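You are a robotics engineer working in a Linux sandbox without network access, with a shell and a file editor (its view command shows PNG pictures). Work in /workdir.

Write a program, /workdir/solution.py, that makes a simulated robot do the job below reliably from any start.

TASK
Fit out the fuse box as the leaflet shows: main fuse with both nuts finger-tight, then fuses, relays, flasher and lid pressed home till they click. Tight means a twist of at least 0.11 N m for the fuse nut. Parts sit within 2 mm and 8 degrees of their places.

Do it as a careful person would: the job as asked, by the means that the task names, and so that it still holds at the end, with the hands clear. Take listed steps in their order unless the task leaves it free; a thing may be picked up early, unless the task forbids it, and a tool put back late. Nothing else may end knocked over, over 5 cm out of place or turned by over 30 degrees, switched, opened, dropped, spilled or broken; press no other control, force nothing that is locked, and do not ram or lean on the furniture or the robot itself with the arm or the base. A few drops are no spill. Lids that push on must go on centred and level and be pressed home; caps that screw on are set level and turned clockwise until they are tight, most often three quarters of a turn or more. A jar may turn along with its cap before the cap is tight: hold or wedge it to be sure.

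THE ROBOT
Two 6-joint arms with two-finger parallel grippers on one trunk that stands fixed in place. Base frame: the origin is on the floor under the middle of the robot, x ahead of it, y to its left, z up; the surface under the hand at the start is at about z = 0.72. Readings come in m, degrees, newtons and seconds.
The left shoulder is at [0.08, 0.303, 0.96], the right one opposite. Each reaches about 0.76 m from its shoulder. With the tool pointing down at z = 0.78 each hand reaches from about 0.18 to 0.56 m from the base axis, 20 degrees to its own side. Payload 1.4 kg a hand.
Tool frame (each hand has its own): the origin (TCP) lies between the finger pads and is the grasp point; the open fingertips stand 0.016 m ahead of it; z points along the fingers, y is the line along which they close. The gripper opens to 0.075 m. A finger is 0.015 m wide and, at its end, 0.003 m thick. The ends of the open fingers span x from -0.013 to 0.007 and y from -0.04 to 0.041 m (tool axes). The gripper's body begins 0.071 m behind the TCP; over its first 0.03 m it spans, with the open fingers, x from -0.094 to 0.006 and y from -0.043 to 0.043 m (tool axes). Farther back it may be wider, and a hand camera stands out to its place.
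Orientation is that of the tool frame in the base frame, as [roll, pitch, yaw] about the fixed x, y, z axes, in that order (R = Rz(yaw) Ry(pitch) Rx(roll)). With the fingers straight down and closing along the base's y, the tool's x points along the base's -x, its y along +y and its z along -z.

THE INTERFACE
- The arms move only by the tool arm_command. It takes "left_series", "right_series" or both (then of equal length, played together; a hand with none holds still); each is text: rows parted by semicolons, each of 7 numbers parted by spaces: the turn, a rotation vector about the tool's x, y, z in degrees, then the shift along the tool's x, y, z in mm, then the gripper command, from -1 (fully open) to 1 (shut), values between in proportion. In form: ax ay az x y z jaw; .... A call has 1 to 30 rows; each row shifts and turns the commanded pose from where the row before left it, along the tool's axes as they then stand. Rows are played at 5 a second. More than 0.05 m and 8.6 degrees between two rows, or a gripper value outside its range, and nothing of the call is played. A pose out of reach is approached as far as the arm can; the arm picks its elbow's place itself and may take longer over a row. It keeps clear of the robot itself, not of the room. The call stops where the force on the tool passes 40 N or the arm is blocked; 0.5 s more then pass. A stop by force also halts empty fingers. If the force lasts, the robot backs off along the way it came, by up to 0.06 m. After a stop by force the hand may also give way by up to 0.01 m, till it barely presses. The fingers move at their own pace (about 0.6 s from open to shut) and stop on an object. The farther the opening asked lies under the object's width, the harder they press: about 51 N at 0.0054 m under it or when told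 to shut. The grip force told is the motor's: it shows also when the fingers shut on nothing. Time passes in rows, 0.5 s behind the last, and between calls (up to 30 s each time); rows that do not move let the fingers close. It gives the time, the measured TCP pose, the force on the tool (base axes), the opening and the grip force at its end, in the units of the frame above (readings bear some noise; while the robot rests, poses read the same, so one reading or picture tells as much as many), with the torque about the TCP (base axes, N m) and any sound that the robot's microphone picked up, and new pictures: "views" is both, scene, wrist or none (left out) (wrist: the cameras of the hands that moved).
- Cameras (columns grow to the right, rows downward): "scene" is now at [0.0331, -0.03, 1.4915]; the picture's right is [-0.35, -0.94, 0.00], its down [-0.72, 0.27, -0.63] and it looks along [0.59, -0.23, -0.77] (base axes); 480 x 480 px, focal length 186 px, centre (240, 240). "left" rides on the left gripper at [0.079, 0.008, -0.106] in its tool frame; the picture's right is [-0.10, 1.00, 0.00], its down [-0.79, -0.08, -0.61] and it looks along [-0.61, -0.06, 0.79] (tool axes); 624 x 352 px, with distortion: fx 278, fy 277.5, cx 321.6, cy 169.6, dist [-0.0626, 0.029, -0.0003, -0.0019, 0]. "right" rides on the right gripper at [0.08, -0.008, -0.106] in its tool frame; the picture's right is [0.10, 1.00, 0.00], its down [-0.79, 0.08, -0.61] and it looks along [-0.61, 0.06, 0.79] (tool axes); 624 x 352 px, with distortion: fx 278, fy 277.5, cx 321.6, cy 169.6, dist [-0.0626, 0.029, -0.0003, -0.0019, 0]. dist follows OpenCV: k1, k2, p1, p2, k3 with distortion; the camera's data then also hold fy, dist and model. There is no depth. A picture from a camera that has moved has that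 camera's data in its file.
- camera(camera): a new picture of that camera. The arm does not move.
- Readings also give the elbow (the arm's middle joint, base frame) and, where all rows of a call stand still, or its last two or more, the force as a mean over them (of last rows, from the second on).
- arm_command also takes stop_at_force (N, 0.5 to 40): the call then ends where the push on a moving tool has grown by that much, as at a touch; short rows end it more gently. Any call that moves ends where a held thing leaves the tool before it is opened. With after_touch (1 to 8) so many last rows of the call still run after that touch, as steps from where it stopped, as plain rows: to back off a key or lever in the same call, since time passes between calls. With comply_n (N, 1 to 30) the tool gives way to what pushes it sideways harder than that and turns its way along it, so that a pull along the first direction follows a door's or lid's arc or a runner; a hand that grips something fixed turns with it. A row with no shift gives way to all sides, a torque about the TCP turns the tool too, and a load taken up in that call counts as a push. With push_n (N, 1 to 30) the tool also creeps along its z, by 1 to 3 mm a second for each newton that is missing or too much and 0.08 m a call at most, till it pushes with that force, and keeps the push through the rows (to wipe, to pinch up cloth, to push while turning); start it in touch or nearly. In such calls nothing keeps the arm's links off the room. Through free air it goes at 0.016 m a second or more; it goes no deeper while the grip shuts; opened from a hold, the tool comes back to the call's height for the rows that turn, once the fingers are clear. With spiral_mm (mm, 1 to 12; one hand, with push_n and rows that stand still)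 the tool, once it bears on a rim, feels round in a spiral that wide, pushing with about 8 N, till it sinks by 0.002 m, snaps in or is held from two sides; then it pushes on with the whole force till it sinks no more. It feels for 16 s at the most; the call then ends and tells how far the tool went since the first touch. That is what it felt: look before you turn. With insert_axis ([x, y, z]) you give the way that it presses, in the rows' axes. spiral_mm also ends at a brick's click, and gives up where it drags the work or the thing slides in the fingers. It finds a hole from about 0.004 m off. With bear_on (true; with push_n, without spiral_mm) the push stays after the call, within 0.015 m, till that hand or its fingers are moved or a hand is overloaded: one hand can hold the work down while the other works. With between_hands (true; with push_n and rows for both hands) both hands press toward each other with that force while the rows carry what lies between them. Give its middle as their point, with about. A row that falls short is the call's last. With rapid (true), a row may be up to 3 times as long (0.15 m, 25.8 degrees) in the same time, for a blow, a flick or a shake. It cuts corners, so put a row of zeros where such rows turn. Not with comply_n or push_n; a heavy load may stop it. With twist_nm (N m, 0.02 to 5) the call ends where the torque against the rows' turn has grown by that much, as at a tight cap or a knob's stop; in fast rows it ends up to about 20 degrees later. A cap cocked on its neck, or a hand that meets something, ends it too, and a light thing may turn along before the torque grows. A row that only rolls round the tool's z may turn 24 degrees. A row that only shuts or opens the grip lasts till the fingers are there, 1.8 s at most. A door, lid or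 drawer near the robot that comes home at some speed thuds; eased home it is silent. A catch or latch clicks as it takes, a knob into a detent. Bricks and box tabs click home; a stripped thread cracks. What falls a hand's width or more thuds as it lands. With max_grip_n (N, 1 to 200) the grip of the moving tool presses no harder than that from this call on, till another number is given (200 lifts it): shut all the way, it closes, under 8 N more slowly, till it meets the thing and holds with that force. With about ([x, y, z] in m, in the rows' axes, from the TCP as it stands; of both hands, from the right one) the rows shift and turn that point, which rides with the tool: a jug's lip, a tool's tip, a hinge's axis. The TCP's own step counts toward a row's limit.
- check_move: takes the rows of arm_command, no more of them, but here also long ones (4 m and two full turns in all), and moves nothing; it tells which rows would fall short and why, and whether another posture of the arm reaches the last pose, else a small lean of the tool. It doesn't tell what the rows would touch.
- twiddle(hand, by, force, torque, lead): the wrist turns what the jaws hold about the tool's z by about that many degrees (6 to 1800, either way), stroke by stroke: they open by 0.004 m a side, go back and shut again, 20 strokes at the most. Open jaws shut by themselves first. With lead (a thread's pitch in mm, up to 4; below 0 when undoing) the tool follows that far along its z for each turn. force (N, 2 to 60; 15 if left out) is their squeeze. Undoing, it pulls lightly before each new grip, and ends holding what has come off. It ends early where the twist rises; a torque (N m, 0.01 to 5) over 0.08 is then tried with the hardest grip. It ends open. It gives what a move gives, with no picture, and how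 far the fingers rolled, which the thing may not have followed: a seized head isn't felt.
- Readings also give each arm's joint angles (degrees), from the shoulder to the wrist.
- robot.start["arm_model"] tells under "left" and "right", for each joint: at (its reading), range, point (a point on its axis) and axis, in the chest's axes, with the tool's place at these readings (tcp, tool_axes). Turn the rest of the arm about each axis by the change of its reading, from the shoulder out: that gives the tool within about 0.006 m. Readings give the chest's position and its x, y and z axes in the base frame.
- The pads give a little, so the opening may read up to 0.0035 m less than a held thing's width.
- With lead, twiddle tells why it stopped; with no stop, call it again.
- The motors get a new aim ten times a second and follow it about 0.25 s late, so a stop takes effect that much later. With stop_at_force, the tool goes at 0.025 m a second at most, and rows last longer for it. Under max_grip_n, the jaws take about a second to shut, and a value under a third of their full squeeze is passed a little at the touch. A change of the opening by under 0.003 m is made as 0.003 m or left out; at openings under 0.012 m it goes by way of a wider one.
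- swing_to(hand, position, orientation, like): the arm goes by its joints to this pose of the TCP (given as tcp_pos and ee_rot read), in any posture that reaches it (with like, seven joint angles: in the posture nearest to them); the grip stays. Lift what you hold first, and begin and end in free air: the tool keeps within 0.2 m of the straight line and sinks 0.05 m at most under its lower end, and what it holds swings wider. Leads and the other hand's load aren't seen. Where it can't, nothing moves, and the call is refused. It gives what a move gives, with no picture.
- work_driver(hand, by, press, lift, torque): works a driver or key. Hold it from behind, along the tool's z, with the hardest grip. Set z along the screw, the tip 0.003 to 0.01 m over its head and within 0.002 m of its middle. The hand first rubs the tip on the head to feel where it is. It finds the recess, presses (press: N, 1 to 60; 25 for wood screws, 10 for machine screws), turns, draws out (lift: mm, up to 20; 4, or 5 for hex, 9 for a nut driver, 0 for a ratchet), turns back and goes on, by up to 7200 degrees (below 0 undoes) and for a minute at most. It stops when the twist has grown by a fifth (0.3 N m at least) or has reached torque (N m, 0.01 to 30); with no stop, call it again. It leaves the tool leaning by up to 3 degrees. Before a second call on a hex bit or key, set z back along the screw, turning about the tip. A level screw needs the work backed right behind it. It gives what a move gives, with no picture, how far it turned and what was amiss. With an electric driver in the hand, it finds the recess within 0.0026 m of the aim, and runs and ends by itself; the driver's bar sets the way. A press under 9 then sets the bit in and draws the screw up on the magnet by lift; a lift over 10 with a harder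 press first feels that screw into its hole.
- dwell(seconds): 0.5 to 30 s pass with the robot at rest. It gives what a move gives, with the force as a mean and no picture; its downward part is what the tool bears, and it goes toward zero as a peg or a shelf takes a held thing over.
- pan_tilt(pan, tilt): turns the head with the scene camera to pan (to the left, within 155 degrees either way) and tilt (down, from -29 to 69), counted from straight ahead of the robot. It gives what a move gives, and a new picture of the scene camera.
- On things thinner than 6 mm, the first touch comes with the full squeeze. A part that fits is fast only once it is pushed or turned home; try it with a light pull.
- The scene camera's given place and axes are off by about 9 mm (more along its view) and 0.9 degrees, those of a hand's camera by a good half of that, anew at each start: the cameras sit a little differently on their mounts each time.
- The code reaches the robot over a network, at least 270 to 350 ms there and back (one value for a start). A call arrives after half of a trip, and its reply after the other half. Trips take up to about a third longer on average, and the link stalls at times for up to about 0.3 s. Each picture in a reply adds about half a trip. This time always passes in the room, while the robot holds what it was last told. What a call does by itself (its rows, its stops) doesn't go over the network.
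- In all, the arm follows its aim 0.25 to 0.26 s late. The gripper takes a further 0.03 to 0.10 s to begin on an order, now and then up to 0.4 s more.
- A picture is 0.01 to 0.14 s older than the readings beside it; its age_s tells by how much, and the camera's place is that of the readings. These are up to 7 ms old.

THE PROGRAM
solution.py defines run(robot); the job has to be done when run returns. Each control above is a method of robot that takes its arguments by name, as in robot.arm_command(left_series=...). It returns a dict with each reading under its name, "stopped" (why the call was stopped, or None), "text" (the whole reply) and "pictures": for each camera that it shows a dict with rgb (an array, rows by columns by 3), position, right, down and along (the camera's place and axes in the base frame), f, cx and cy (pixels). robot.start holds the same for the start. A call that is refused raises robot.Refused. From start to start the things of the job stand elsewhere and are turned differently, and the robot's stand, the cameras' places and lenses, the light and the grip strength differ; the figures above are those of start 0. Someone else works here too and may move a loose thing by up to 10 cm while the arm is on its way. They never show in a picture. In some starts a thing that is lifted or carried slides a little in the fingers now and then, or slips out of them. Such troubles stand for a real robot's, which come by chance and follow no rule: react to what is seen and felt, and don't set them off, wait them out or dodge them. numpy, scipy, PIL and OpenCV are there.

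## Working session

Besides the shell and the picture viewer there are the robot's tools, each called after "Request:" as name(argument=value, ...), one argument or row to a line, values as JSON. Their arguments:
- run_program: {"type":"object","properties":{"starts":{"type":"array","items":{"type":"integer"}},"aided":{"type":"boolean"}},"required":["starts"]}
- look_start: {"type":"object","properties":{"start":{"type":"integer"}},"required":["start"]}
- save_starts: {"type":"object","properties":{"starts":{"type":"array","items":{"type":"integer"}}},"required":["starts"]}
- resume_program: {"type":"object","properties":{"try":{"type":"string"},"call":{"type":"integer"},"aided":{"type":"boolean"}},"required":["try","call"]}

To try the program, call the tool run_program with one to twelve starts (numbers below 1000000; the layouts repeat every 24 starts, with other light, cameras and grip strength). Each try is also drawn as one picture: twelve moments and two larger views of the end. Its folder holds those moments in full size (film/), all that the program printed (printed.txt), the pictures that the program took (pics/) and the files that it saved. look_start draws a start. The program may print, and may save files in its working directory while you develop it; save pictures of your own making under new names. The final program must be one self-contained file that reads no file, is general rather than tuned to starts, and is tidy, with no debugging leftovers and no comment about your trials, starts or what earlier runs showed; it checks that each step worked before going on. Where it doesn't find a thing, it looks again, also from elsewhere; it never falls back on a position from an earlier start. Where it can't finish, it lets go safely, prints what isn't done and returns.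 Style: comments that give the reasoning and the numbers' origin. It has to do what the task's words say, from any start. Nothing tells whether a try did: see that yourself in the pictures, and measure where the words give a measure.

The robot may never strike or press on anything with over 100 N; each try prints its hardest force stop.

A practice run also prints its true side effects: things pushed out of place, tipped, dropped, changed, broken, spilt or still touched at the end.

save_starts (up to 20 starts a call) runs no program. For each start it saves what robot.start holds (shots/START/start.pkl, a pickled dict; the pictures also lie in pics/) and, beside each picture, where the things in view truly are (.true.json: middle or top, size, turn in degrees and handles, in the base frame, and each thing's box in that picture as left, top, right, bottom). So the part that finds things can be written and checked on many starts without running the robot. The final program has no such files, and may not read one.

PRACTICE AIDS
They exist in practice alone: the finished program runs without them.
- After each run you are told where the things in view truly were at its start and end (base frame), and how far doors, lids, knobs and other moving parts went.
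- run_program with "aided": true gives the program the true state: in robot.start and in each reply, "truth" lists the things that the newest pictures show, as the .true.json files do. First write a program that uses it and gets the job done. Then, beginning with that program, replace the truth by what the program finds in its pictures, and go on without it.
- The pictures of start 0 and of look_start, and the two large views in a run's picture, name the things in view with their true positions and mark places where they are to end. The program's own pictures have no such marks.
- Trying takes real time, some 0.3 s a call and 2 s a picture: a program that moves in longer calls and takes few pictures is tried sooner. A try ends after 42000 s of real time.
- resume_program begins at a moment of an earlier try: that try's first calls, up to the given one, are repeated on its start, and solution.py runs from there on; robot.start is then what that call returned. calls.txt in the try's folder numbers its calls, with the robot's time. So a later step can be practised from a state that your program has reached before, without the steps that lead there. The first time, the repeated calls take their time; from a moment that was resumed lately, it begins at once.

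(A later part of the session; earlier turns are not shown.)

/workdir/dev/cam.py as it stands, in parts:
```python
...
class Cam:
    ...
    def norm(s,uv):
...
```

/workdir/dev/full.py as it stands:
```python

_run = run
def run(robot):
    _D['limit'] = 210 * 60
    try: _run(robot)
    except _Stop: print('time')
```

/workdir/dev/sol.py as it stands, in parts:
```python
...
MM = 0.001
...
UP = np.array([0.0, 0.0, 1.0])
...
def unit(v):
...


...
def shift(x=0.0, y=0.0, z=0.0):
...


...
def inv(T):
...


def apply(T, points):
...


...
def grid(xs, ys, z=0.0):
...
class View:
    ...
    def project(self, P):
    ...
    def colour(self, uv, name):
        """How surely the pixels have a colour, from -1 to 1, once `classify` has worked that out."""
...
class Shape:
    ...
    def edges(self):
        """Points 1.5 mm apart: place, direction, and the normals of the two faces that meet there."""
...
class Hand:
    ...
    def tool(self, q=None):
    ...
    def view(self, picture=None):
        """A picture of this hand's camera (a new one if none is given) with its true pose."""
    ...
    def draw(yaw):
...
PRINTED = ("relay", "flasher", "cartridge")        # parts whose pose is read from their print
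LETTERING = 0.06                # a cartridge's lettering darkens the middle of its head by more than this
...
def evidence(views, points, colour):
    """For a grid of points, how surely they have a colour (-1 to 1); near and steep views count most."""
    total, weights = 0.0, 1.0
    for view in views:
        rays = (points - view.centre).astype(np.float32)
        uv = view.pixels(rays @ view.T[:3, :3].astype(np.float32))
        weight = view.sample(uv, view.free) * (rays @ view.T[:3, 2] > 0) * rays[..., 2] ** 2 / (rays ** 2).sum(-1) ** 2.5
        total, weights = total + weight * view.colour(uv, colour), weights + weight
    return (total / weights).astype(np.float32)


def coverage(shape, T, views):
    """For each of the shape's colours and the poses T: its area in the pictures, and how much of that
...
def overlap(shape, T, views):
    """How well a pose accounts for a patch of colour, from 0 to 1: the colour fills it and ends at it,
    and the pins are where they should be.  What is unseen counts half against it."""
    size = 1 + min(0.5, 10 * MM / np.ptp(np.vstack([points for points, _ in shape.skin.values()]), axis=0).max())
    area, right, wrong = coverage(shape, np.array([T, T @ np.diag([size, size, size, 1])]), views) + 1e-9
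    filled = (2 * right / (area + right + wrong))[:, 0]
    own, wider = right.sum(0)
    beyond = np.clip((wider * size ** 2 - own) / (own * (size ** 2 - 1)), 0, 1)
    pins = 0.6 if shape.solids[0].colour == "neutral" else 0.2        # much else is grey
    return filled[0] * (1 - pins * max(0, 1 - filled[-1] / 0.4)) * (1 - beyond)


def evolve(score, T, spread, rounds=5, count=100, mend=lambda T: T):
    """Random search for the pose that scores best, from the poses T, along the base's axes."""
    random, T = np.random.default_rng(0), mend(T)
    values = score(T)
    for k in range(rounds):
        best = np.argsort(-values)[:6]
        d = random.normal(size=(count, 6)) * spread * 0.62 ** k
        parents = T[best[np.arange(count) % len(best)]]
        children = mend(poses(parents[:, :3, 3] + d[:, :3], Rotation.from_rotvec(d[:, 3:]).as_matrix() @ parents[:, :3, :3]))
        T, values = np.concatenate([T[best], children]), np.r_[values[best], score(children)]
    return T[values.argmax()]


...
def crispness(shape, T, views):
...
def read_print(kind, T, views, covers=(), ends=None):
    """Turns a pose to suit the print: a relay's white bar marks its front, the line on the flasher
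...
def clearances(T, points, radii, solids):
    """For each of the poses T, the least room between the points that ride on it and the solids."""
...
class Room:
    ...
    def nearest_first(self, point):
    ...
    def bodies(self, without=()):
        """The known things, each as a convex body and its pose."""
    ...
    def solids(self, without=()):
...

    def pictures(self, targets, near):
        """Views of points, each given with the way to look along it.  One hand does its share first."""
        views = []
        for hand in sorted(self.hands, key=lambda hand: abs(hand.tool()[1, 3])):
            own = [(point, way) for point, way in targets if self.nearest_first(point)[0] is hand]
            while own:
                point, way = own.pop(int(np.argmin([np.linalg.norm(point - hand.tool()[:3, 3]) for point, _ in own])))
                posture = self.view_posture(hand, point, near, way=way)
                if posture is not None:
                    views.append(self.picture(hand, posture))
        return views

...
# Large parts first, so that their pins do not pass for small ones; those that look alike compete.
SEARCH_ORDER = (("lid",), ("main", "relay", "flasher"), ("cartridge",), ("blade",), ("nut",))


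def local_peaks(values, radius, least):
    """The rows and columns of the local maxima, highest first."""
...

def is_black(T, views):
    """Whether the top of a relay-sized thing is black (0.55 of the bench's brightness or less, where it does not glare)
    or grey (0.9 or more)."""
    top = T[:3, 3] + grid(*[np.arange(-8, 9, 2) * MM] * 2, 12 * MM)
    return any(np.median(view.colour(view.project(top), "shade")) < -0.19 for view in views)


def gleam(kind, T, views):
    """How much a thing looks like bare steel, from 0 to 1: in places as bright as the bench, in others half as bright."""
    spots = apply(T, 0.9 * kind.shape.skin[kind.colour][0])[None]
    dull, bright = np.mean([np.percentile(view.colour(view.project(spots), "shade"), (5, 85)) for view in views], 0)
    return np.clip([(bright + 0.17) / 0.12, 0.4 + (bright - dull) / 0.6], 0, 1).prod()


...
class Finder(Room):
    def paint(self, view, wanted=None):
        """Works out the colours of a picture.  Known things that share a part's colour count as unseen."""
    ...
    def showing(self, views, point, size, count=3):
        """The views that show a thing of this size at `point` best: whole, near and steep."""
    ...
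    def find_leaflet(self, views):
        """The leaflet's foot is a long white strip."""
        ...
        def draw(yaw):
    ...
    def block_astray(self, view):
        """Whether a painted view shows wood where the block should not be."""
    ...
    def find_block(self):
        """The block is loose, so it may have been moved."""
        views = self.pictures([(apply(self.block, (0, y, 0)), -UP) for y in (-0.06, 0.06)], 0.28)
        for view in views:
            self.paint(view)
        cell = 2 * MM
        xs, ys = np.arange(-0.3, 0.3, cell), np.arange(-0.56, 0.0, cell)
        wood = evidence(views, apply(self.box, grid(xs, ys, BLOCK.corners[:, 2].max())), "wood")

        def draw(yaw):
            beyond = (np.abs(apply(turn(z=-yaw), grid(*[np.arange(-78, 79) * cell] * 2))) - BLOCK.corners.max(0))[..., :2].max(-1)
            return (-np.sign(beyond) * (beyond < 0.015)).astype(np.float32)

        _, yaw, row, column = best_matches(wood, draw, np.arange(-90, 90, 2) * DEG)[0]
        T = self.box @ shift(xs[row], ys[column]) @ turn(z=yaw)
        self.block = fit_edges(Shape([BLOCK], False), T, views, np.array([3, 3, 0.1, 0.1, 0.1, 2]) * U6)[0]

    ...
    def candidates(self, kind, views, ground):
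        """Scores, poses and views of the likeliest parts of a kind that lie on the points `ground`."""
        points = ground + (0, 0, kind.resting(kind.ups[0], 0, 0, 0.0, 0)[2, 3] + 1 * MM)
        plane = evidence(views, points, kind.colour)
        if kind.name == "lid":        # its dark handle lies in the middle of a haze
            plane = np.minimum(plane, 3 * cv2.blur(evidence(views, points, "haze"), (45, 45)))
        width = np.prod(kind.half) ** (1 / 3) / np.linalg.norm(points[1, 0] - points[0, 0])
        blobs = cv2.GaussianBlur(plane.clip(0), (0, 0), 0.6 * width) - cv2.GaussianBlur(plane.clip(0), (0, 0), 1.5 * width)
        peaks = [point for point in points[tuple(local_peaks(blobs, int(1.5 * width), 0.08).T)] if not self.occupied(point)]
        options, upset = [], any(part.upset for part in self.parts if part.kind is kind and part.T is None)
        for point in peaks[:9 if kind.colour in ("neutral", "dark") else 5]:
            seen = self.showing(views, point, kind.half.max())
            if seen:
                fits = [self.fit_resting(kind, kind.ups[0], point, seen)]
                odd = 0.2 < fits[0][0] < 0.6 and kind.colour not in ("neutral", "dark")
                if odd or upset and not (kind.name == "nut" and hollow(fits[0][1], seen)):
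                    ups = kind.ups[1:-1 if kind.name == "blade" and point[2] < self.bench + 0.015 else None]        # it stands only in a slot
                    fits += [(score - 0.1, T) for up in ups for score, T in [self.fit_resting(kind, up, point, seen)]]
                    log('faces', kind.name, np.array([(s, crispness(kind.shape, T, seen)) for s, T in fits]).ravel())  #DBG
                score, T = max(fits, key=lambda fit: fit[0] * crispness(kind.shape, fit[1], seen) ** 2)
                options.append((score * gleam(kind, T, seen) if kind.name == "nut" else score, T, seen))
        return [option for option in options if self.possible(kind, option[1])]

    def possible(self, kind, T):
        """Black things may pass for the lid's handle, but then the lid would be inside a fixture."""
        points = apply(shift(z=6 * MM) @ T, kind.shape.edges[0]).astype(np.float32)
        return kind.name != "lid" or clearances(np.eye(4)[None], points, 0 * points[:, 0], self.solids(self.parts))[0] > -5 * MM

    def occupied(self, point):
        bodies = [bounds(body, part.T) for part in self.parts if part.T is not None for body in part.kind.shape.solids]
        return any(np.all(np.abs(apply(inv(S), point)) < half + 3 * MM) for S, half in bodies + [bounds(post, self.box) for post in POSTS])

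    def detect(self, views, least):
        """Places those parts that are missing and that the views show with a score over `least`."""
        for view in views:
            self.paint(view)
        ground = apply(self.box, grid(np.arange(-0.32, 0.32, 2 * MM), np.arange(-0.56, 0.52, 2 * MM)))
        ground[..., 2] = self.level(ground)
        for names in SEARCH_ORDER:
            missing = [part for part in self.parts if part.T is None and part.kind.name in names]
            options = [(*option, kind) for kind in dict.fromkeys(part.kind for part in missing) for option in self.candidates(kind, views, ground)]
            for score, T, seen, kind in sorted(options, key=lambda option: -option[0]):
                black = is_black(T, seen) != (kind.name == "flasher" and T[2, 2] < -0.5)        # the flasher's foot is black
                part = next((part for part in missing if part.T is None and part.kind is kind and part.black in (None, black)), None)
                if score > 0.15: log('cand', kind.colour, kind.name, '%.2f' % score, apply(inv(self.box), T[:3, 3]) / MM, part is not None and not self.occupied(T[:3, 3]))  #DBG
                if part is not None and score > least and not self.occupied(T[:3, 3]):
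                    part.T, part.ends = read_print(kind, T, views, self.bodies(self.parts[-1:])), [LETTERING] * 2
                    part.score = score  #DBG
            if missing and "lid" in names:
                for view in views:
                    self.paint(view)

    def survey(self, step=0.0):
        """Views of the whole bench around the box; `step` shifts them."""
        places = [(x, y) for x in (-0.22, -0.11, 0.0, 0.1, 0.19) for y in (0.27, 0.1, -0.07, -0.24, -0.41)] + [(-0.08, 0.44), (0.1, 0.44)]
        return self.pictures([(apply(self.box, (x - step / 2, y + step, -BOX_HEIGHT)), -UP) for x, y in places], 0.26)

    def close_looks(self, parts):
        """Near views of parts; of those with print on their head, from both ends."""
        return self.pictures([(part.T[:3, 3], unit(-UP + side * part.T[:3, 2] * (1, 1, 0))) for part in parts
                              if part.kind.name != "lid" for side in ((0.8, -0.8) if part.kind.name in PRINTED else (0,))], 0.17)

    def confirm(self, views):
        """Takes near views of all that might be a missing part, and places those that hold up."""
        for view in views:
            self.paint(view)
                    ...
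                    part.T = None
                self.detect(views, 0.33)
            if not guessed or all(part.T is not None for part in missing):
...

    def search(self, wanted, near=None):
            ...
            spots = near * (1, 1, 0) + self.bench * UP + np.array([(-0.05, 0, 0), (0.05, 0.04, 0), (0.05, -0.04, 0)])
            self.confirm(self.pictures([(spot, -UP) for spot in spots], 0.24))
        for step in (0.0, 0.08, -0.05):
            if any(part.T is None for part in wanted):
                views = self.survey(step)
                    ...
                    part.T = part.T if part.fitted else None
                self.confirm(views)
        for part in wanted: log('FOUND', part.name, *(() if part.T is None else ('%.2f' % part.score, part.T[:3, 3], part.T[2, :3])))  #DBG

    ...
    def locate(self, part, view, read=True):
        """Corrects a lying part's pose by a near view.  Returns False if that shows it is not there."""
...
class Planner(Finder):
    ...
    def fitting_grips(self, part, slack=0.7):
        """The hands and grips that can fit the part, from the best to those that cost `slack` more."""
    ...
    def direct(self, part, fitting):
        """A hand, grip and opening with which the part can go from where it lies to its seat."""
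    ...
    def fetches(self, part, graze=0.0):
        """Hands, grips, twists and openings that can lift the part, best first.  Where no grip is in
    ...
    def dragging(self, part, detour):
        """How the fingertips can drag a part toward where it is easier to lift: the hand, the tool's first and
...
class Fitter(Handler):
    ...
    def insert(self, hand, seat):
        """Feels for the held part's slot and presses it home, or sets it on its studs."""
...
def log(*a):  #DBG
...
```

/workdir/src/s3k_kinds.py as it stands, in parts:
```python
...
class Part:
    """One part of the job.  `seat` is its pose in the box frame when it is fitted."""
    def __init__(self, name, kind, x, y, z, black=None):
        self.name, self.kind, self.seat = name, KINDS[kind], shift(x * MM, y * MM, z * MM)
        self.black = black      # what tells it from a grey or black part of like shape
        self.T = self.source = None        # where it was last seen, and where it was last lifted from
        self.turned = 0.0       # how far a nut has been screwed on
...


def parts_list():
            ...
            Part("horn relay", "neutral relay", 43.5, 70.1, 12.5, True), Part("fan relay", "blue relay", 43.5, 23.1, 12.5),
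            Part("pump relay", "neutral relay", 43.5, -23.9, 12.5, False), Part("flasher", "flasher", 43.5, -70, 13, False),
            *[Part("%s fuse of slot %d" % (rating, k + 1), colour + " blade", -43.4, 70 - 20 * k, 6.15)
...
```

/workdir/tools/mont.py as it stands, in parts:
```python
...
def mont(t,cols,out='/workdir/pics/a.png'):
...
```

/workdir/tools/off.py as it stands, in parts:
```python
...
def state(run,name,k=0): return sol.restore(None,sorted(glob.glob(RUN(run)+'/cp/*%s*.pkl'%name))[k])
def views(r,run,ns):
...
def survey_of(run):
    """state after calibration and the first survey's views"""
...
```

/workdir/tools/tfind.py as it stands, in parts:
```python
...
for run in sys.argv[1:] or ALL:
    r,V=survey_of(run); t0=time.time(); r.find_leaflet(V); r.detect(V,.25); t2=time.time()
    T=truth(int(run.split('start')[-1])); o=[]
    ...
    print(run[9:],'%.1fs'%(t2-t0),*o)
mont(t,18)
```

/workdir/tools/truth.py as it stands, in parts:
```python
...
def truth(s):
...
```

```bash
cd /workdir; tools/ed dev/full.py <<'E'
cut('s4v','    area, right, wrong = coverage(shape, np.array([T, T @','\n\ndef evolve','''    sums = coverage(shape, np.array([T, T @ np.diag([size, size, size, 1])]), views) + 1e-9
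    doubt = np.array([20, 6, 14]) * MM ** 2        # pins that hardly show tell little
    body, pins = [2 * part[1] / part.sum() for part in (sums[:, :max(1, len(shape.skin) - 1), 0].sum(1), sums[:, -1, 0] + doubt)]
    own, wider = sums[1].sum(0)
    beyond = np.clip((wider * size ** 2 - own) / (own * (size ** 2 - 1)), 0, 1)
    weight = 0.6 if shape.solids[0].colour == "neutral" else 0.2        # much else is grey
    return body * (1 - weight * max(0, 1 - pins / 0.4)) * (1 - beyond)
''')
cut('s6','def is_black','\n\ndef gleam','''def darkest(T, views):
    """The shade of the top of a relay-sized thing, where it glares least."""
    top = T[:3, 3] + grid(*[np.arange(-8, 9, 2) * MM] * 2, 12 * MM)
    return min(np.median(view.colour(view.project(top), "shade")) for view in views)
''')
sub('s6','''("blade",), ("nut",))
''','''("blade",), ("nut",))
BLACK = -0.16        # a black top has at most 0.65 of the bench's brightness, a grey one at least 0.85
SURE, LIKELY, FAINT = 0.6, 0.33, 0.2        # scores of things that may be parts; a part in plain view has 0.7 or more
''',
'''                options.append((score * gleam(kind, T, seen) if kind.name == "nut" else score, T, seen))
        return [option for option in options if self.possible(kind, option[1])]
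''','''                options.append((score * self.likeness(kind, T, seen), T, seen))
        return options
''')
cut('s6','    def possible','    def occupied','''    def likeness(self, kind, T, views):
        """Grey spots may pass for a nut, and shadows for the lid's handle.  But then the lid's edges would
        not show, or it would be inside a fixture."""
        if kind.name != "lid":
            return gleam(kind, T, views) if kind.name == "nut" else 1.0
        points = apply(shift(z=6 * MM) @ T, kind.shape.edges[0]).astype(np.float32)
        inside = clearances(np.eye(4)[None], points, 0 * points[:, 0], self.solids(self.parts))[0] < -5 * MM
        return np.clip((crispness(kind.shape, T, views) - 0.8) / 0.7, 0, 1) * (1 - 0.4 * inside)

''')
cut('s6','                black = is_black','            if missing and "lid"','''                shade, vacant = darkest(T, seen), [part for part in missing if part.T is None and part.kind is kind]
                vacant = [part for part in vacant if part.black in (None, shade < BLACK)] or vacant * bool(score > SURE)
                if score > 0.15: log('cand', kind.colour, kind.name, '%.2f' % score, apply(inv(self.box), T[:3, 3]) / MM, bool(vacant) and not self.occupied(T[:3, 3]), '%.2f' % shade)  #DBG
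                if vacant and score > least and not self.occupied(T[:3, 3]):
                    part = vacant[0]
                    part.T, part.shade, part.ends = read_print(kind, T, views, self.bodies(self.parts[-1:])), shade, [LETTERING] * 2
                    part.score = score  #DBG
''')
sub('s6','''                for view in views:
                    self.paint(view)

    def survey''','''                for view in views:
                    self.paint(view)
        pair = black, grey = [part for part in self.parts if part.black is not None]
        if all(part.T is not None and not part.fitted for part in pair) and grey.shade < black.shade:        # both in glare, or in shade
            black.T, black.shade, grey.T, grey.shade = grey.T, grey.shade, black.T, black.shade

    def survey''',
'def confirm(self, views):','def confirm(self, views, least=LIKELY):',
'self.detect(views, 0.33)','self.detect(views, least)',
'''        for step in (0.0, 0.08, -0.05):
''','''        for step, least in (0.0, LIKELY), (0.08, LIKELY), (-0.05, LIKELY if len(wanted) > 1 else FAINT):
''',
'''                self.confirm(views)
''','''                self.confirm(views, least)
''')
cut('s6','    def close_looks','    def confirm','''    def close_looks(self, parts):
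        """Near views of parts: from both ends of those with print on their head, and from farther of the whole lid."""
        return self.pictures([(part.T[:3, 3], unit(-UP + side * part.T[:3, 2] * (1, 1, 0)), 0.26 if part.kind.name == "lid" else 0.17)
                              for part in parts for side in ((0.8, -0.8) if part.kind.name in PRINTED else (0,))])

''')
sub('s6','-UP) for y in (-0.06, 0.06)], 0.28)','-UP, 0.28) for y in (-0.06, 0.06)])',
'-UP) for x, y in places], 0.26)','-UP, 0.26) for x, y in places])',
'[(spot, -UP) for spot in spots], 0.24)','[(spot, -UP, 0.24) for spot in spots])')
sub('s5','''    def pictures(self, targets, near):
        """Views of points, each given with the way to look along it.  One hand does its share first."""''','''    def pictures(self, targets):
        """Views of points, each given with the way to look at it and the distance.  One hand does its share first."""''',
'own = [(point, way) for point, way in targets if self.nearest_first(point)[0] is hand]','own = [target for target in targets if self.nearest_first(target[0])[0] is hand]',
'point, way = own.pop(int(np.argmin([np.linalg.norm(point - hand.tool()[:3, 3]) for point, _ in own])))','point, way, near = own.pop(int(np.argmin([np.linalg.norm(target[0] - hand.tool()[:3, 3]) for target in own])))')
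sub('src/s3k_kinds.py','''        self.black = black      # what tells it from a grey or black part of like shape
''','''        self.black = black      # what tells the horn relay from the pump relay
        self.shade = 0.0        # how dark it looked
''','Part("flasher", "flasher", 43.5, -70, 13, False)','Part("flasher", "flasher", 43.5, -70, 13)')
E
grep -n 'pictures(\|doubted\|possible' src/*.py | cut -c1-170; cat src/s7_plan.py
```

```text
src/s3k_kinds.py:153:        self.fitted = self.done = self.doubted = self.reread = False
src/s5_room.py:160:    def pictures(self, targets):
src/s6_find.py:118:        views = self.pictures([(apply(self.block, (0, y, 0)), -UP, 0.28) for y in (-0.06, 0.06)])
src/s6_find.py:221:        return self.pictures([(apply(self.box, (x - step / 2, y + step, -BOX_HEIGHT)), -UP, 0.26) for x, y in places])
src/s6_find.py:225:        return self.pictures([(part.T[:3, 3], unit(-UP + side * part.T[:3, 2] * (1, 1, 0)), 0.26 if part.kind.name == "lid" else 0.17)
src/s6_find.py:250:            self.confirm(self.pictures([(spot, -UP, 0.24) for spot in spots]))
src/s8_work.py:41:        if (not self.locate(part, view, read) or self.block_astray(view)) and not part.doubted:
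src/s8_work.py:42:            part.doubted = True        # if it is found here again, it was only glare
src/s8_work.py:102:        hand.load, hand.grip, part.source, part.doubted = part, inv(grip.G), part.T, False


# ---------------------------------------------------------------- planning
# Most parts lie on their side, and no one grip both lifts them and fits them.  So one hand picks the
# part with its head sticking out, and the other takes it by the head.  A part that lies badly for
# this is first moved to a better place.

RELEASE = 5 * MM        # the fingers open by this much to let go of a fitted part
THREAD = 7.5 * MM       # a nut that rests on its stud is this far above its seat: six turns of an M8 thread
PITCH = 1.25 * MM
NUT_OPENING = 19 * MM   # 2 mm a side beyond its corners
NUT_LIFT = 10 * MM      # the fingers turn back this much higher


def backed(T, distance):
    """Tool poses drawn back, half upward and half along the fingers.  Under the plate there is no room to rise."""
    way = UP * (T[..., 0, 3:] > UNDER_PLATE) - T[..., :3, 2]
    return poses(T[..., :3, 3] + distance * way / np.linalg.norm(way, axis=-1, keepdims=True), T[..., :3, :3])


def strain(hand, q):
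    """A cost for postures near the joints' limits or with a straight elbow; NaN when out of reach.
    The elbow's steps scatter by 0.25 degrees at a bend of 60, by 0.7 at 35 and by 1.5 at 25."""
    margin = np.minimum(q - hand.limits[:, 0], hand.limits[:, 1] - q).min(-1)
    return np.clip(1 - margin / (20 * DEG), 0, None) + np.clip((44 * DEG / q[..., 2]) ** 3 - 0.4, 0, None)


def gripper_gap(A, a, B, b):
    """The room between two grippers at the poses A and B with the openings a and b, fingertips aside."""
    (ours, our_radii), (theirs, their_radii) = gripper_points(round(a, 3)), gripper_points(round(b, 3))
    ours, our_radii = apply(inv(B) @ A, ours[our_radii > 0]), our_radii[our_radii > 0]
    return min((cKDTree(theirs[their_radii == r]).query(ours, distance_upper_bound=0.15)[0] - our_radii).min() - r
               for r in np.unique(their_radii)[1:])


@functools.lru_cache(maxsize=1)
def meeting_places():
    """Random poses low over the bench between the arms, among which a handover is sought."""
    places = np.random.default_rng(0).uniform([0.26, -0.12, 0.79], [0.40, 0.12, 0.89], (20000, 3))
    return poses(places, Rotation.random(len(places), random_state=0).as_matrix())


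class Planner(Finder):
    def seating(self, hand, part, G, width):
        """The best of the part's equal seats for a hand that holds it by G: cost, pose in the box frame."""
        seats = part.seat @ part.kind.turns
        lift = shift(z=THREAD * (part.kind.name == "nut"))      # a nut is gripped anew as it goes down
        T = self.box @ seats @ G
        cost = strain(hand, hand.postures(T, STRETCHED + 6 * DEG)) + strain(hand, hand.postures(shift(z=part.kind.hover) @ T, STRETCHED))
        cost += 0.3 * (1 + T[:, :3, 0] @ self.box[:3, 0])        # from the front the camera sees most marks
        for k in np.argsort(cost)[:(cost < 9).sum()]:
            if self.room(hand, lift @ T[k], width + RELEASE, [part])[0] > 0.5 * MM:
                return cost[k], seats[k]
        return np.inf, None

    def fitting_grips(self, part, slack=0.7):
        """The hands and grips that can fit the part, from the best to those that cost `slack` more."""
        wide = 1.2 if part.kind.name == "blade" else 0.5        # held by its edges, a blade tips in the fingers
        options = [(self.seating(hand, part, grip.G, grip.width)[0] + abs(grip.lean) / (25 * DEG) + wide * (grip.width > 19 * MM), hand, grip)
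                   for hand in self.hands for grip in part.kind.top_grips]
        options.sort(key=lambda option: option[0])
        return [option for option in options if option[0] < min(options[0][0] + slack, np.inf)]

    def ways(self, part, up, fitting):
        """The hands and grips that can start the part to its seat when it lies with `up` upward."""
        if up[2] > 0.5:
            return fitting
        ways = []
        for grip in () if part.kind.flat else part.kind.offering_grips(up):
            for hand in self.hands:
                costs = (cost for cost, taker, top in fitting
                         if taker is not hand and gripper_gap(grip.G, grip.width + 0.012, top.G, top.width + 0.01) > 8 * MM)
                ways += [(cost + abs(grip.lean) / (40 * DEG), hand, grip) for cost in itertools.islice(costs, 1)]
        return ways

    def grasp_cost(self, hand, part, T, grip, elbow=BENT, graze=0.0):
        """Cost of closing the fingers at the pose T, and the opening to come with.  They may `graze` things by so much."""
        cost = strain(hand, hand.postures(T, elbow)) + 0 * strain(hand, hand.postures(backed(T, 0.035), STRETCHED))
        way, best = np.array([backed(T, d) for d in (1.5 * MM, 8 * MM, 20 * MM, 35 * MM)]), (np.inf, None)
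        for extra, spare in (0.0, 16 * MM), (0.4, 10 * MM), (1.0, 6 * MM):
            if cost + extra < min(best[0], 9):
                opening = min(grip.width + spare, FULL_OPENING)
                room = self.room(hand, way, opening, [part] if part.kind.name != "lid" else [], floor=False).min()
                if room > 0.5 * MM - graze and self.room(hand, way[0], opening, [part])[0] > -graze:
                    best = min(best, (cost + extra + max(0, 1.5 - room / (2.5 * MM), 1.5 - room / (0.6 * MM)), opening))
        return best

    def plugged(self, part):
        """Whether the part stands in one of the block's slots."""
        over = np.abs(apply(inv(self.block), part.T[:3, 3])) < BLOCK.corners.max(0) + 0.015
        return part.kind.name == "blade" and part.T[2, 2] > 0.5 and over[:2].all()

    def direct(self, part, fitting):
        """A hand, grip and opening with which the part can go from where it lies to its seat."""
        options = [(cost + extra, hand, grip, opening) for cost, hand, grip in self.ways(part, part.kind.up(part.T), fitting)
                   for extra, opening in [self.grasp_cost(hand, part, part.T @ grip.G, grip)] if extra < 2.5]
        return min(options, key=lambda option: option[0])[1:] if options and not self.plugged(part) else None

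    def fetches(self, part, graze=0.0):
        """Hands, grips, twists and openings that can lift the part, best first.  Where no grip is in
        reach, the fingers come twisted against the part and turn it as they close."""
        up, options = part.kind.up(part.T), []
        grips = part.kind.prying_grips() if self.plugged(part) else part.kind.any_grips(up, (0, -3, 3, -6, 6) if graze else (0,))
        for twists in ([0], [-12, 12], [-25, 25], [-38, 38]):
            for hand, grip, twist in itertools.product(self.hands, grips, np.array(twists) * DEG):
                T = part.T @ pose(R=rot(up * twist)) @ grip.G
                extra, opening = self.grasp_cost(hand, part, T, grip, STRETCHED, graze)
                if extra < 9:
                    options.append((extra + grip.cost + abs(twist) / (15 * DEG), hand, grip, twist, opening))
            if options:
                return sorted(options, key=lambda option: option[0])
        return []

    def prospects(self, part, T):
        """About how hard the part would be to lift at each of the poses T.  Where no grip will do, it is
        still better off nearer to an arm."""
        best = np.full(len(T), 8.0)
        for hand, grip in itertools.product(self.hands, part.kind.any_grips(part.kind.up(part.T))):
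            cost = strain(hand, hand.postures(T @ grip.G, STRETCHED)) + grip.cost
            some = np.flatnonzero(cost < best)
            some = some[self.room(hand, backed(T[some] @ grip.G, 1.5 * MM), min(grip.width + 16 * MM, FULL_OPENING), [part]) > 0]
            best[some] = cost[some]
        reach = np.min([np.linalg.norm((T[:, :3, 3] - hand.shoulder)[:, :2], axis=1) for hand in self.hands], 0)
        return best + np.clip([reach - 0.61, 0.28 - T[:, 0, 3]], 0, None).sum(0) / 0.015

    def dragging(self, part, detour):
        """How the fingertips can drag a part toward where it is easier to lift: the hand, the tool's first and
        last pose, and the part's shift.  None if they cannot.  On the way it may be worse off by `detour`."""
        angle, length = np.meshgrid(np.arange(0, 360, 15) * DEG, np.r_[0:0.1:0.005, 0.1:0.24:0.015], indexing="ij")
        moves = np.stack([np.cos(angle), np.sin(angle), 0 * angle], -1) * length[..., None]
        T, skin = poses(part.T[:3, 3] + moves, part.T[:3, :3]), part.kind.shape.edges[0, ::2].astype(np.float32)
        room = np.array([clearances(line, skin, 0 * skin[:, 0], self.solids([part])) for line in T])
        cost = np.clip(0.02 - room, 0, None) / 0.008 + length / 0.06
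        cost[np.cumsum(room < min(room[0, 0], 3 * MM) - 1 * MM, 1) > 0] = np.inf
        cost[cost < np.inf] += self.prospects(part, T[cost < np.inf])
        best, cost = (np.inf, None), cost - cost[0, 0]
        for i, hand in itertools.product(np.argsort(cost[:, 2:].min(1))[:14], self.hands):
            # The later ways need less reach.  What is left of a long drag is planned anew.
            for longest, depth, gap, risk in (0.1, 5.5 * MM, 2.5 * MM, 0), (0.04, 5.5 * MM, 2.5 * MM, 1.5), (0.06, 3 * MM, 0, 3):
                after, k = cost[i, 2:].min(), min(2 + cost[i, 2:].argmin(), round(longest / 0.005))
                if after < -0.3 and cost[i, k] < detour and after + risk < best[0]:
                    extra, path = self.raking(hand, part, moves[i, k], depth, gap)
                    if after + risk + extra < best[0]:
                        best = after + risk + extra, (hand, path, moves[i, k])
        return best[1]

    def raking(self, hand, part, move, depth, gap):
        """Cost, and first and last pose, of the shut fingers as they drag a part by `move`.  They come
        down `gap` behind it and `depth` below its top; the part trails them by some 5 mm."""
        way, across, skin = unit(move), np.cross(UP, unit(move)), apply(part.T, part.kind.opaque.edges[0])
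        depth = min(np.ptp(skin[:, 2]) - 1 * MM, depth)
        height = skin[:, 2].max() - depth
        lean, roll, side = combinations(np.arange(-60, 79, 2) * DEG, np.arange(-90, 91, 15) * DEG, np.array([-30, -15, 0, 15, 30]) * DEG)
        R = attitudes(heading(part.T[:3, 3] - hand.shoulder) * (lean > 0), lean, roll, side)
        points, radii = gripper_points(0.0)
        tips = points[(radii == 0) & (points[:, 2] > 0)] @ R.transpose(0, 2, 1).astype(np.float32)
        bottom = tips[..., 2].min(1)
        ahead = np.where(tips[..., 2] < bottom[:, None] + depth, tips @ way, -1)
        bearing = np.where(ahead > ahead.max(1, keepdims=True) - 3 * MM, tips @ across, np.nan)
        left, right = np.nanmax(bearing, 1), np.nanmin(bearing, 1)
        behind = (skin[skin[:, 2] > height] @ way).min() - gap - ahead.max(1)
        T = poses(np.c_[behind, part.T[:3, 3] @ across - (left + right) / 2, height - bottom] @ [way, across, UP], R)
        cost = 0.5 * strain(hand, hand.postures(T, STRETCHED)) + 0 * strain(hand, hand.postures(backed(T, 0.035), STRETCHED))
        cost += np.clip(2 - (left - right) / (6 * MM), 0, None) + 1 + R[:, 2, 2]        # from a narrow edge it slips aside
        fine = np.argsort(cost)[:min(600, (cost < 99).sum())]
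        for first in range(0, len(fine), 16):
            some = fine[first:first + 16]
            for i, radius in itertools.product(some[self.room(hand, T[some], 0.0, [part]) > 0][:6], (np.inf, 0.15)):
                tip, shifts = apply(T[i], (0, 0, TIP)), np.outer((0.25, 0.5, 0.75, 1.0), move + 5 * MM * way)
                path = np.array([pose(tip + d, rot(np.cross(d, UP) / radius)) @ pose(-tip) @ T[i] for d in shifts])        # or it swings from the wrist
                passed = np.array([*path, backed(T[i], 0.035)])
                if not np.isnan(hand.postures(passed, STRETCHED - 2 * DEG)).any() and self.room(hand, passed, 0.0, [part]).min() > -0.5 * MM:
                    return cost[i], np.array([T[i], path[-1]])
        return np.inf, None

    def from_edge(self, points):
        """How far the points are behind the bench's front edge."""
        return apply(inv(self.box), points)[..., 0] - BENCH.corners[:, 0].min()

    def bare(self, points, without=()):
        """How far around each point the bench is free of things."""
        points = points * (1, 1, 0) + (self.bench + 4 * MM) * UP
        return np.min([np.linalg.norm((np.abs(apply(inv(S), points)) - half).clip(0), axis=1) for S, half in self.solids(without)], 0)

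    def free_places(self, part):
        """Places on the bench with room for the part and the fingers, and a cost for each."""
        places = grid(np.arange(0.26, 0.56, 0.02), np.arange(-0.34, 0.35, 0.02), self.bench).reshape(-1, 3)
        radius = np.linalg.norm(part.kind.shape.corners[:, :2], axis=1).max() if part.kind.flat else part.kind.shape.high[2] * 2
        room = self.bare(places, [part]) - radius
        cost = np.clip(1 - room / 0.04, 0, None) * 2 + np.linalg.norm(places[:, :2] - (0.32, 0), axis=1) * 3
        cost += sum(8.0 * (np.linalg.norm(places - place, axis=1) < 0.05) for place in part.shunned)
        keep = np.flatnonzero((room > (-0.03 if part.kind.name == "lid" else 0.008)) & (self.from_edge(places) > 0.6 * radius + 0.03))
        keep = keep[np.argsort(cost[keep])[:70]]
        return places[keep], cost[keep]

    def staging(self, part, hand, G, fitting):
        """Where a hand that holds the part by G best lays it down: cost and pose.

        Best is a pose from which it can go to its seat.  A part that lies on a wrong face is laid
        on a better one if the grip allows.
        """
        kind, (places, crowded) = part.kind, self.free_places(part)
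        k, yaw = combinations(np.arange(len(places)), np.arange(0, 360, 15) * DEG)
        now, options, opening = kind.up(part.T), [], round(np.ptp(kind.body.corners @ G[:3, 1]) + 0.012, 3)
        turning = 6.0 if self.ways(part, now, fitting) else -6.0
        for up in np.unique([kind.up(turn(y=(180 + lean) * DEG) @ inv(G)) for lean in (-8, 8)], axis=0):
            topples = abs(up @ {"blade": Z, "main": Y}.get(kind.name, 0 * Z)) > 0.5        # then it should fall the right way
            P = kind.resting(unit(up + 0.35 * topples * kind.ups[0]), places[k, 0], places[k, 1], yaw, self.bench)
            P[:, 2, 3] += self.bench - min(lowest(P[0] @ G, *gripper_points(opening)), apply(P[0], kind.shape.corners)[:, 2].min())
            cost = crowded[k] + strain(hand, hand.postures(P @ G, STRETCHED + 8 * DEG)) + turning * (up @ now < 0.9)
            P, cost = P[cost < 99], cost[cost < 99]
            stuck = 8.0 - 3 * up[2] * kind.flat + 8 * np.linalg.norm(P[:, :2, 3] - (0.32, 0), axis=1)
            options += [(c, T, None) for c, T in zip(cost + stuck, P)]
            for way in self.ways(part, up, fitting)[:12]:
                total = cost + way[0] - fitting[0][0] + 2 * strain(way[1], way[1].postures(P @ way[2].G))
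                options += [(total[i], P[i], way) for i in np.argsort(total)[:40] if total[i] < 20]
        options.sort(key=lambda option: option[0])
        for cost, P, way in options[:150] + [option for option in options[150:] if option[2] is None]:
            if self.can_lay(part, hand, P, G, opening) and (way is None or self.grasp_cost(way[1], part, P @ way[2].G, way[2])[0] < 1.5):
                return cost, P
        return np.inf, None

    def can_lay(self, part, hand, P, G, opening):
        skin, way = part.kind.shape.edges[0].astype(np.float32), poses(np.outer((0, 0.03, 0.06, 0.09), UP), np.eye(3)) @ P @ G
        return (clearances(P[None], skin, np.zeros(len(skin), np.float32), self.solids([part]))[0] > 8 * MM
                and not np.isnan(hand.postures(way[1], STRETCHED)[0])
                and self.room(hand, way, opening, [part], floor=False).min() > 5 * MM)

    def meeting(self, giver, taker, fitting):
        """A pose in the air for the part that `giver` holds, and the grip by which `taker` takes it."""
        A, best = inv(giver.grip), (np.inf, None, None)
        places = meeting_places()
        places = places[self.from_edge(places[:, :3, 3]) > 0.07]
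        cost = strain(giver, giver.postures(places @ A)) + 3 * (places[:, 2, 3] - 0.79)
        cost += 0.5 * strain(giver, giver.postures(places @ A @ shift(z=-0.05), STRETCHED))
        places, cost = places[cost < 9], cost[cost < 9]
        cost += np.clip(1 - self.bare(places[:, :3, 3]) / 0.05, 0, None)        # where it can be picked up if it falls
        for extra, hand, grip in fitting:
            if hand is taker and extra < best[0] and gripper_gap(A, giver.opening + 0.012, grip.G, grip.width + 0.01) > 6 * MM:
                away = grip.G @ shift(z=-0.05)
                total = extra + cost + strain(taker, taker.postures(places @ grip.G)) + 0.5 * strain(taker, taker.postures(places @ away, STRETCHED))
                for k in np.argsort(total)[:(total < best[0]).sum()]:
                    if (total[k] < best[0] and self.room(giver, places[k] @ np.array([A, A @ shift(z=-0.05)])).min() > 0.02
                            and self.room(taker, places[k] @ np.array([grip.G, away]), 0.04).min() > 0.02):
                        best = total[k], places[k], grip
        return best[1:]

    def stroke(self, hand, part, height, slips=()):
        """The best clockwise stroke of a nut at `height` above its seat: tool poses 5 degrees apart, and how
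        far the nut will have been turned at the first of them.

        The main fuse's body stands 12 mm from the stud, so that a finger can pass it only above its top.
        The open fingers need room only where they come down and where they let go.  Their grip turns a loose
        nut to the nearest flat, but slips off the corners of a tight one.  In the end a deep grip counts most.
        Poses like the `slips`, from which the fingers have come off, count less.
        """
        angles = np.arange(0, 600, 5) * DEG
        turns = poses((0, 0, height), Rotation.from_rotvec(np.outer(-angles, Z)).as_matrix())
        first, last = np.triu_indices(len(turns), 4)
        snap = (angles[first] - part.turned + 30 * DEG) % (60 * DEG) - 30 * DEG
        ending, best = height < 0.3 * MM, (0, None, None)
        gain = np.interp((snap + angles[last] - angles[first]) / DEG, (0, 60, 240, 270), (0, 1, 1.1 if ending else 4, 0))
        gain *= 1 - (snap / (23 * DEG)) ** 4
        for depth, lean in itertools.product((6.5, 5.3, 4.0), (0, 10, -10, 20, -20, 30, 40, 48)):
            T = self.box @ part.seat @ turns @ Grip(part.kind, Z, Y, lean * DEG, depth * MM).G
            cost = strain(hand, hand.postures(T, STRETCHED + 6 * DEG)) + 0 * strain(hand, hand.postures(shift(z=NUT_LIFT) @ T, STRETCHED))
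            fine, ends, worth = cost < 9, cost < 9, gain * depth ** (1 + ending) * (1 - abs(lean) / 150)
            if fine.any() and worth.max() > best[0]:
                ends[fine], fine[fine] = [self.room(hand, T[fine], opening, [part]) > 0.3 * MM for opening in (NUT_OPENING, 13 * MM)]
                blocked = np.cumsum(~fine)
                value = worth / (1 + 0.7 * cost[first] + 0.2 * cost[last])
                for slip in slips:
                    value[(T[first, :3, :3] * slip[:3, :3]).sum((1, 2)) > 1 + 2 * np.cos(25 * DEG)] *= 0.6
                value[~(ends[first] & ends[last] & (blocked[first] == blocked[last]))] = 0
                k = value.argmax()
                if value[k] > best[0]:
                    best = value[k], T[first[k]:last[k] + 1], part.turned + snap[k]
        return best[1:]
```

```bash
cd /workdir; tools/ed dev/full.py <<'E'
sub('s8','''        if (not self.locate(part, view, read) or self.block_astray(view)) and not part.doubted:
            part.doubted = True        # if it is found here again, it was only glare
''','''        if (not self.locate(part, view, read) or self.block_astray(view)) and np.linalg.norm(before[:3, 3] - part.doubted) > 0.015:
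            part.doubted = before[:3, 3]        # if it is found here again, it was only glare
''','part.source, part.doubted = part, inv(grip.G), part.T, False','part.source, part.doubted = part, inv(grip.G), part.T, np.inf')
sub('src/s3k_kinds.py','''        self.fitted = self.done = self.doubted = self.reread = False
''','''        self.doubted = np.inf   # the place where a near view did not show it
        self.fitted = self.done = self.reread = False
''')
E
cat > /tmp/a.py <<'E'
import sys; sys.path.insert(0,'/workdir/tools')
from at import *
run='064_start1010'; t=[]
for a,b in (522,525),(525,552),(525,562),(562,597),(860,863):
    r=state(run,'trouble'); p=r.parts[8]; p.T=None; p.upset=True; p.black=None
    V=views(r,run,range(a,b)); r.detect(V,.33); print(a,p.T is not None and (p.score,p.T[2],apply(inv(r.box),p.T[:3,3])))
    if p.T is not None: t+=[draw(v,[(p.kind.shape,p.T)],p.T[:3,3],90,150/90) for v in r.showing(V,p.T[:3,3],.014)[:2]]
f=r.fitting_grips(p); w=r.direct(p,f); print(w and (w[0].side,w[1].up,w[1].lean), [(o[0],o[1].side) for o in r.fetches(p)[:3]])
run='064_start1004'
for a,b in (440,467),(946,973):
    r=state(run,'trouble',-3); p=r.parts[-1]; p.T=None; r.parts[8].black=None
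    V=views(r,run,range(a,b)); r.detect(V,.33); print(a,p.T is not None and (p.score,p.T[:3,3],apply(inv(r.box),p.T[:3,3])))
    if p.T is not None: t+=[draw(v,[(p.kind.shape,p.T)],p.T[:3,3],300,.5) for v in r.showing(V,p.T[:3,3],.014)[:2]]
f=r.fitting_grips(p); w=r.direct(p,f); F=r.fetches(p); print(w and (w[0].side,w[1].up,w[1].lean), [(o[0],o[1].side) for o in F[:3]])
print([(o[0],o[1].side) for o in r.fetches(p,3*MM)[:3]])
for det in .5,np.inf:
    d=r.dragging(p,det); print(d and (d[0].side,d[2]))
mont(t,8)
E
python3 /tmp/a.py
```

```text
522 (np.float64(0.6322872365195786), array([ 0.  ,  0.  , -1.  ,  0.73]), array([-0.26,  0.03, -0.02]))
525 (np.float64(0.5592208234872155), array([ 0.  , -0.  , -1.  ,  0.73]), array([-0.27,  0.03, -0.02]))
525 (np.float64(0.5930681407131557), array([-0.  , -0.  , -1.  ,  0.73]), array([-0.27,  0.03, -0.02]))
562 (np.float64(0.4848145019739032), array([-0.  , -0.  , -1.  ,  0.73]), array([-0.27,  0.03, -0.02]))
860 (np.float64(0.3793592107385896), array([0.71, 0.71, 0.  , 0.73]), array([-0.26,  0.03, -0.01]))
None [(np.float64(0.6666666666666667), 'left'), (np.float64(1.1308108568191528), 'left'), (np.float64(1.2333333333333334), 'left')]
440 (np.float64(0.5726010901226269), array([0.74, 0.11, 0.77]), array([0.22, 0.24, 0.02]))
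946 (np.float64(0.5478397771585819), array([0.74, 0.11, 0.77]), array([0.22, 0.24, 0.02]))
None []
[]
('left', array([-0.09,  0.05,  0.  ]))
('left', array([-0.09,  0.05,  0.  ]))
```

```bash
cd /workdir; cat tools/truth.py | head -20; sed -i 's/r.detect(V,.25)/r.detect(V,.33)/; s/^mont(t,18)/pass/' tools/tfind.py; A=$(ls -d runs/0{64,63,59,44}_* | xargs -n1 basename); (python3 tools/tfind.py $(echo "$A" | awk 'NR%2') > /tmp/a1 2>&1 &  python3 tools/tfind.py $(echo "$A" | awk 'NR%2==0') > /tmp/a2 2>&1; wait); cat /tmp/a1 /tmp/a2 | cut -c1-200
```

```text
import json,glob,numpy as np
def truth(s):
    out=[]
    for f in glob.glob(f'/workdir/shots/{s%24}/pics/*.true.json'):
        for t in json.load(open(f))['things']:
            if not any(u['name']==t['name'] and u['centre']==t['centre'] for u in out):out.append(t)
    return out
JOB=('fuse','relay','flasher')
if __name__=='__main__':
    for s in range(24):
        T=[t for t in truth(s) if any(k in t['name'] for k in JOB) and t['name']!='fuse block']
        d=[min(np.hypot(t['centre'][0]-.06,t['centre'][1]-y) for y in(.3,-.3)) for t in T]
        print(s,len(T),'min %.2f'%min(d),*['%s %.3f;'%(t['name'].replace(' amp fuse','').replace('fuse box ',''),x) for t,x in zip(T,d) if x>.63])
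24 11.6s
26 10.2s
29 9.9s right nut 0.40  241; MISSING horn relay; WRONG flasher=horn relay;
34 10.9s
36 12.3s
42 11.9s
49 11.9s
69 12.6s
74 12.4s flasher 0.49 flasher unit 1;
84 10.9s right nut 0.43 fuse nut 1; pump relay 0.42 pump relay 1;
1004 11.7s
1016 11.6s
1032 11.4s
1050 11.1s lid 0.45  401;
1004 11.5s
1010 11.1s
1030 11.2s
1050 11.7s MISSING horn relay; WRONG flasher=horn relay; lid 0.44  402;
25 11.7s
27 10.2s
31 10.9s
35 11.7s
38 11.6s 30 A fuse of slot 5 0.49 thirty amp fuse 3;
43 11.8s
51 11.4s
72 12.5s
82 12.4s
95 11.3s horn relay 0.48 horn relay 1; 10 A fuse of slot 4 0.37 ten amp fuse 1;
1005 11.6s
1020 11.4s
1045 10.5s
1055 10.6s
1006 10.5s
1025 11.6s
1045 11.6s
1055 11.3s
```

```bash
cd /workdir; tools/ed dev/full.py <<'E'
cut('s6','    def likeness','        points = apply(shift(z=6','''    def likeness(self, kind, T, views):
        """Grey spots may pass for a nut, the black relay for the flasher, and shadows for the lid's handle.
        In the last case the lid's edges would not show, or it would be inside a fixture."""
        if kind.name == "flasher" and T[2, 2] > -0.5:        # only its foot is black
            return np.interp(darkest(T, views), (2 * BLACK, BLACK), (0.5, 1))
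        if kind.name != "lid":
            return gleam(kind, T, views) if kind.name == "nut" else 1.0
''')
E
cat > /tmp/a.py <<'E'
import sys;sys.path.insert(0,'/workdir/tools')
from off import *
from truth import truth
for run in sys.argv[1:]:
    r,V=survey_of(run); r.find_leaflet(V); L=[]
    sol.log=lambda *a: L.append(a)
    sol.SEARCH_ORDER=sol.SEARCH_ORDER[:2]
    r.detect(V,.33); o=[]
    C=[(a[2],float(a[3]),apply(r.box,a[4]*MM),a[6]) for a in L if a[0]=='cand' and a[1]=='neutral']
    used=set()
    for th in truth(int(run.split('start')[-1])):
        if th['name'].split()[0] in ('horn','pump','flasher'):
            c=[(i,c) for i,c in enumerate(C) if np.linalg.norm(c[2]-th['centre'])<.02]; used|={i for i,_ in c}
            best=lambda n:max([x[1] for _,x in c if x[0]==n]+[0])
            o.append('%s r%.2f f%.2f %s'%(th['name'][0],best('relay'),best('flasher'),c[0][1][3] if c else ''))
    print(run[9:],' | '.join(sorted(o)),'| false',*['%s%.2f'%(c[0][0],c[1]) for i,c in enumerate(C) if i not in used and c[0]!='main' and c[1]>.3],flush=True)
E
A=$(ls -d runs/0{64,59,44}_* | xargs -n1 basename); (python3 /tmp/a.py $(echo "$A" | awk 'NR%2') > /tmp/a1 2>&1 &  python3 /tmp/a.py $(echo "$A" | awk 'NR%2==0') > /tmp/a2 2>&1; wait); cat /tmp/a1 /tmp/a2 | cut -c1-200
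```

```text
24 f r0.54 f0.68 0.20 | h r0.64 f0.27 -0.44 | p r0.79 f0.43 0.05 | false f0.39 r0.31
26 f r0.68 f0.77 0.25 | h r0.81 f0.30 -0.37 | p r0.91 f0.25 0.08 | false f0.40
29 f r0.31 f0.57 0.02 | h r0.71 f0.42 -0.28 | p r0.69 f0.40 0.05 | false
34 f r0.25 f0.66 -0.02 | h r0.70 f0.16 -0.46 | p r0.71 f0.00 0.08 | false f0.35 r0.32
36 f r0.46 f0.77 0.13 | h r0.72 f0.23 -0.35 | p r0.89 f0.32 0.06 | false f0.49 r0.34
42 f r0.52 f0.82 0.09 | h r0.77 f0.19 -0.39 | p r0.89 f0.29 0.05 | false r0.32
49 f r0.35 f0.56 0.11 | h r0.69 f0.24 -0.36 | p r0.77 f0.35 0.04 | false f0.46 r0.31
69 f r0.38 f0.73 0.09 | h r0.66 f0.27 -0.36 | p r0.68 f0.51 0.10 | false r0.35 f0.33
74 f r0.61 f0.49 0.25 | h r0.80 f0.31 -0.36 | p r0.92 f0.51 0.07 | false r0.31
84 f r0.34 f0.53 0.11 | h r0.70 f0.20 -0.42 | p r0.42 f0.26 0.06 | false r0.40
1004 f r0.31 f0.52 -0.16 | h r0.74 f0.26 -0.29 | p r0.93 f0.53 0.09 | false f0.42 r0.35
1010 f r0.57 f0.63 0.24 | h r0.79 f0.32 -0.33 | p r0.89 f0.33 0.17 | false f0.44 r0.33
1030 f r0.29 f0.58 -0.06 | h r0.64 f0.28 -0.34 | p r0.73 f0.41 0.06 | false r0.38 f0.37 r0.33 r0.31
1050 f r0.35 f0.61 0.06 | h r0.70 f0.37 -0.32 | p r0.88 f0.32 0.13 | false
25 f r0.34 f0.66 0.11 | h r0.70 f0.30 -0.35 | p r0.71 f0.36 0.04 | false f0.43 r0.32
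27 f r0.46 f0.67 0.09 | h r0.68 f0.32 -0.31 | p r0.87 f0.30 0.04 | false
31 f r0.45 f0.65 0.03 | h r0.59 f0.28 -0.31 | p r0.72 f0.39 -0.06 | false f0.33
35 f r0.44 f0.68 0.01 | h r0.78 f0.23 -0.35 | p r0.90 f0.44 0.05 | false
38 f r0.65 f0.76 0.13 | h r0.78 f0.26 -0.39 | p r0.77 f0.30 0.02 | false f0.32 r0.32
43 f r0.47 f0.73 0.10 | h r0.65 f0.17 -0.39 | p r0.78 f0.34 0.08 | false r0.31 r0.31
51 f r0.42 f0.72 0.03 | h r0.69 f0.29 -0.31 | p r0.88 f0.27 0.06 | false f0.45 r0.42
72 f r0.53 f0.68 0.18 | h r0.60 f0.28 -0.46 | p r0.79 f0.44 0.05 | false f0.33 r0.33 r0.31
82 f r0.32 f0.85 -0.06 | h r0.74 f0.24 -0.56 | p r0.83 f0.30 0.06 | false r0.38
95 f r0.00 f0.53 -0.06 | h r0.48 f0.24 -0.41 | p r0.77 f0.28 0.06 | false
1006 f r0.18 f0.89 0.25 | h r0.69 f0.27 -0.39 | p r0.87 f0.48 0.10 | false f0.44
1025 f r0.45 f0.69 0.05 | h r0.68 f0.27 -0.39 | p r0.91 f0.32 0.04 | false f0.49
1045 f r0.43 f0.76 0.07 | h r0.54 f0.23 -0.36 | p r0.77 f0.31 0.03 | false f0.34 r0.31
1055 f r0.37 f0.55 0.02 | h r0.62 f0.23 -0.43 | p r0.86 f0.34 0.12 | false r0.33
```

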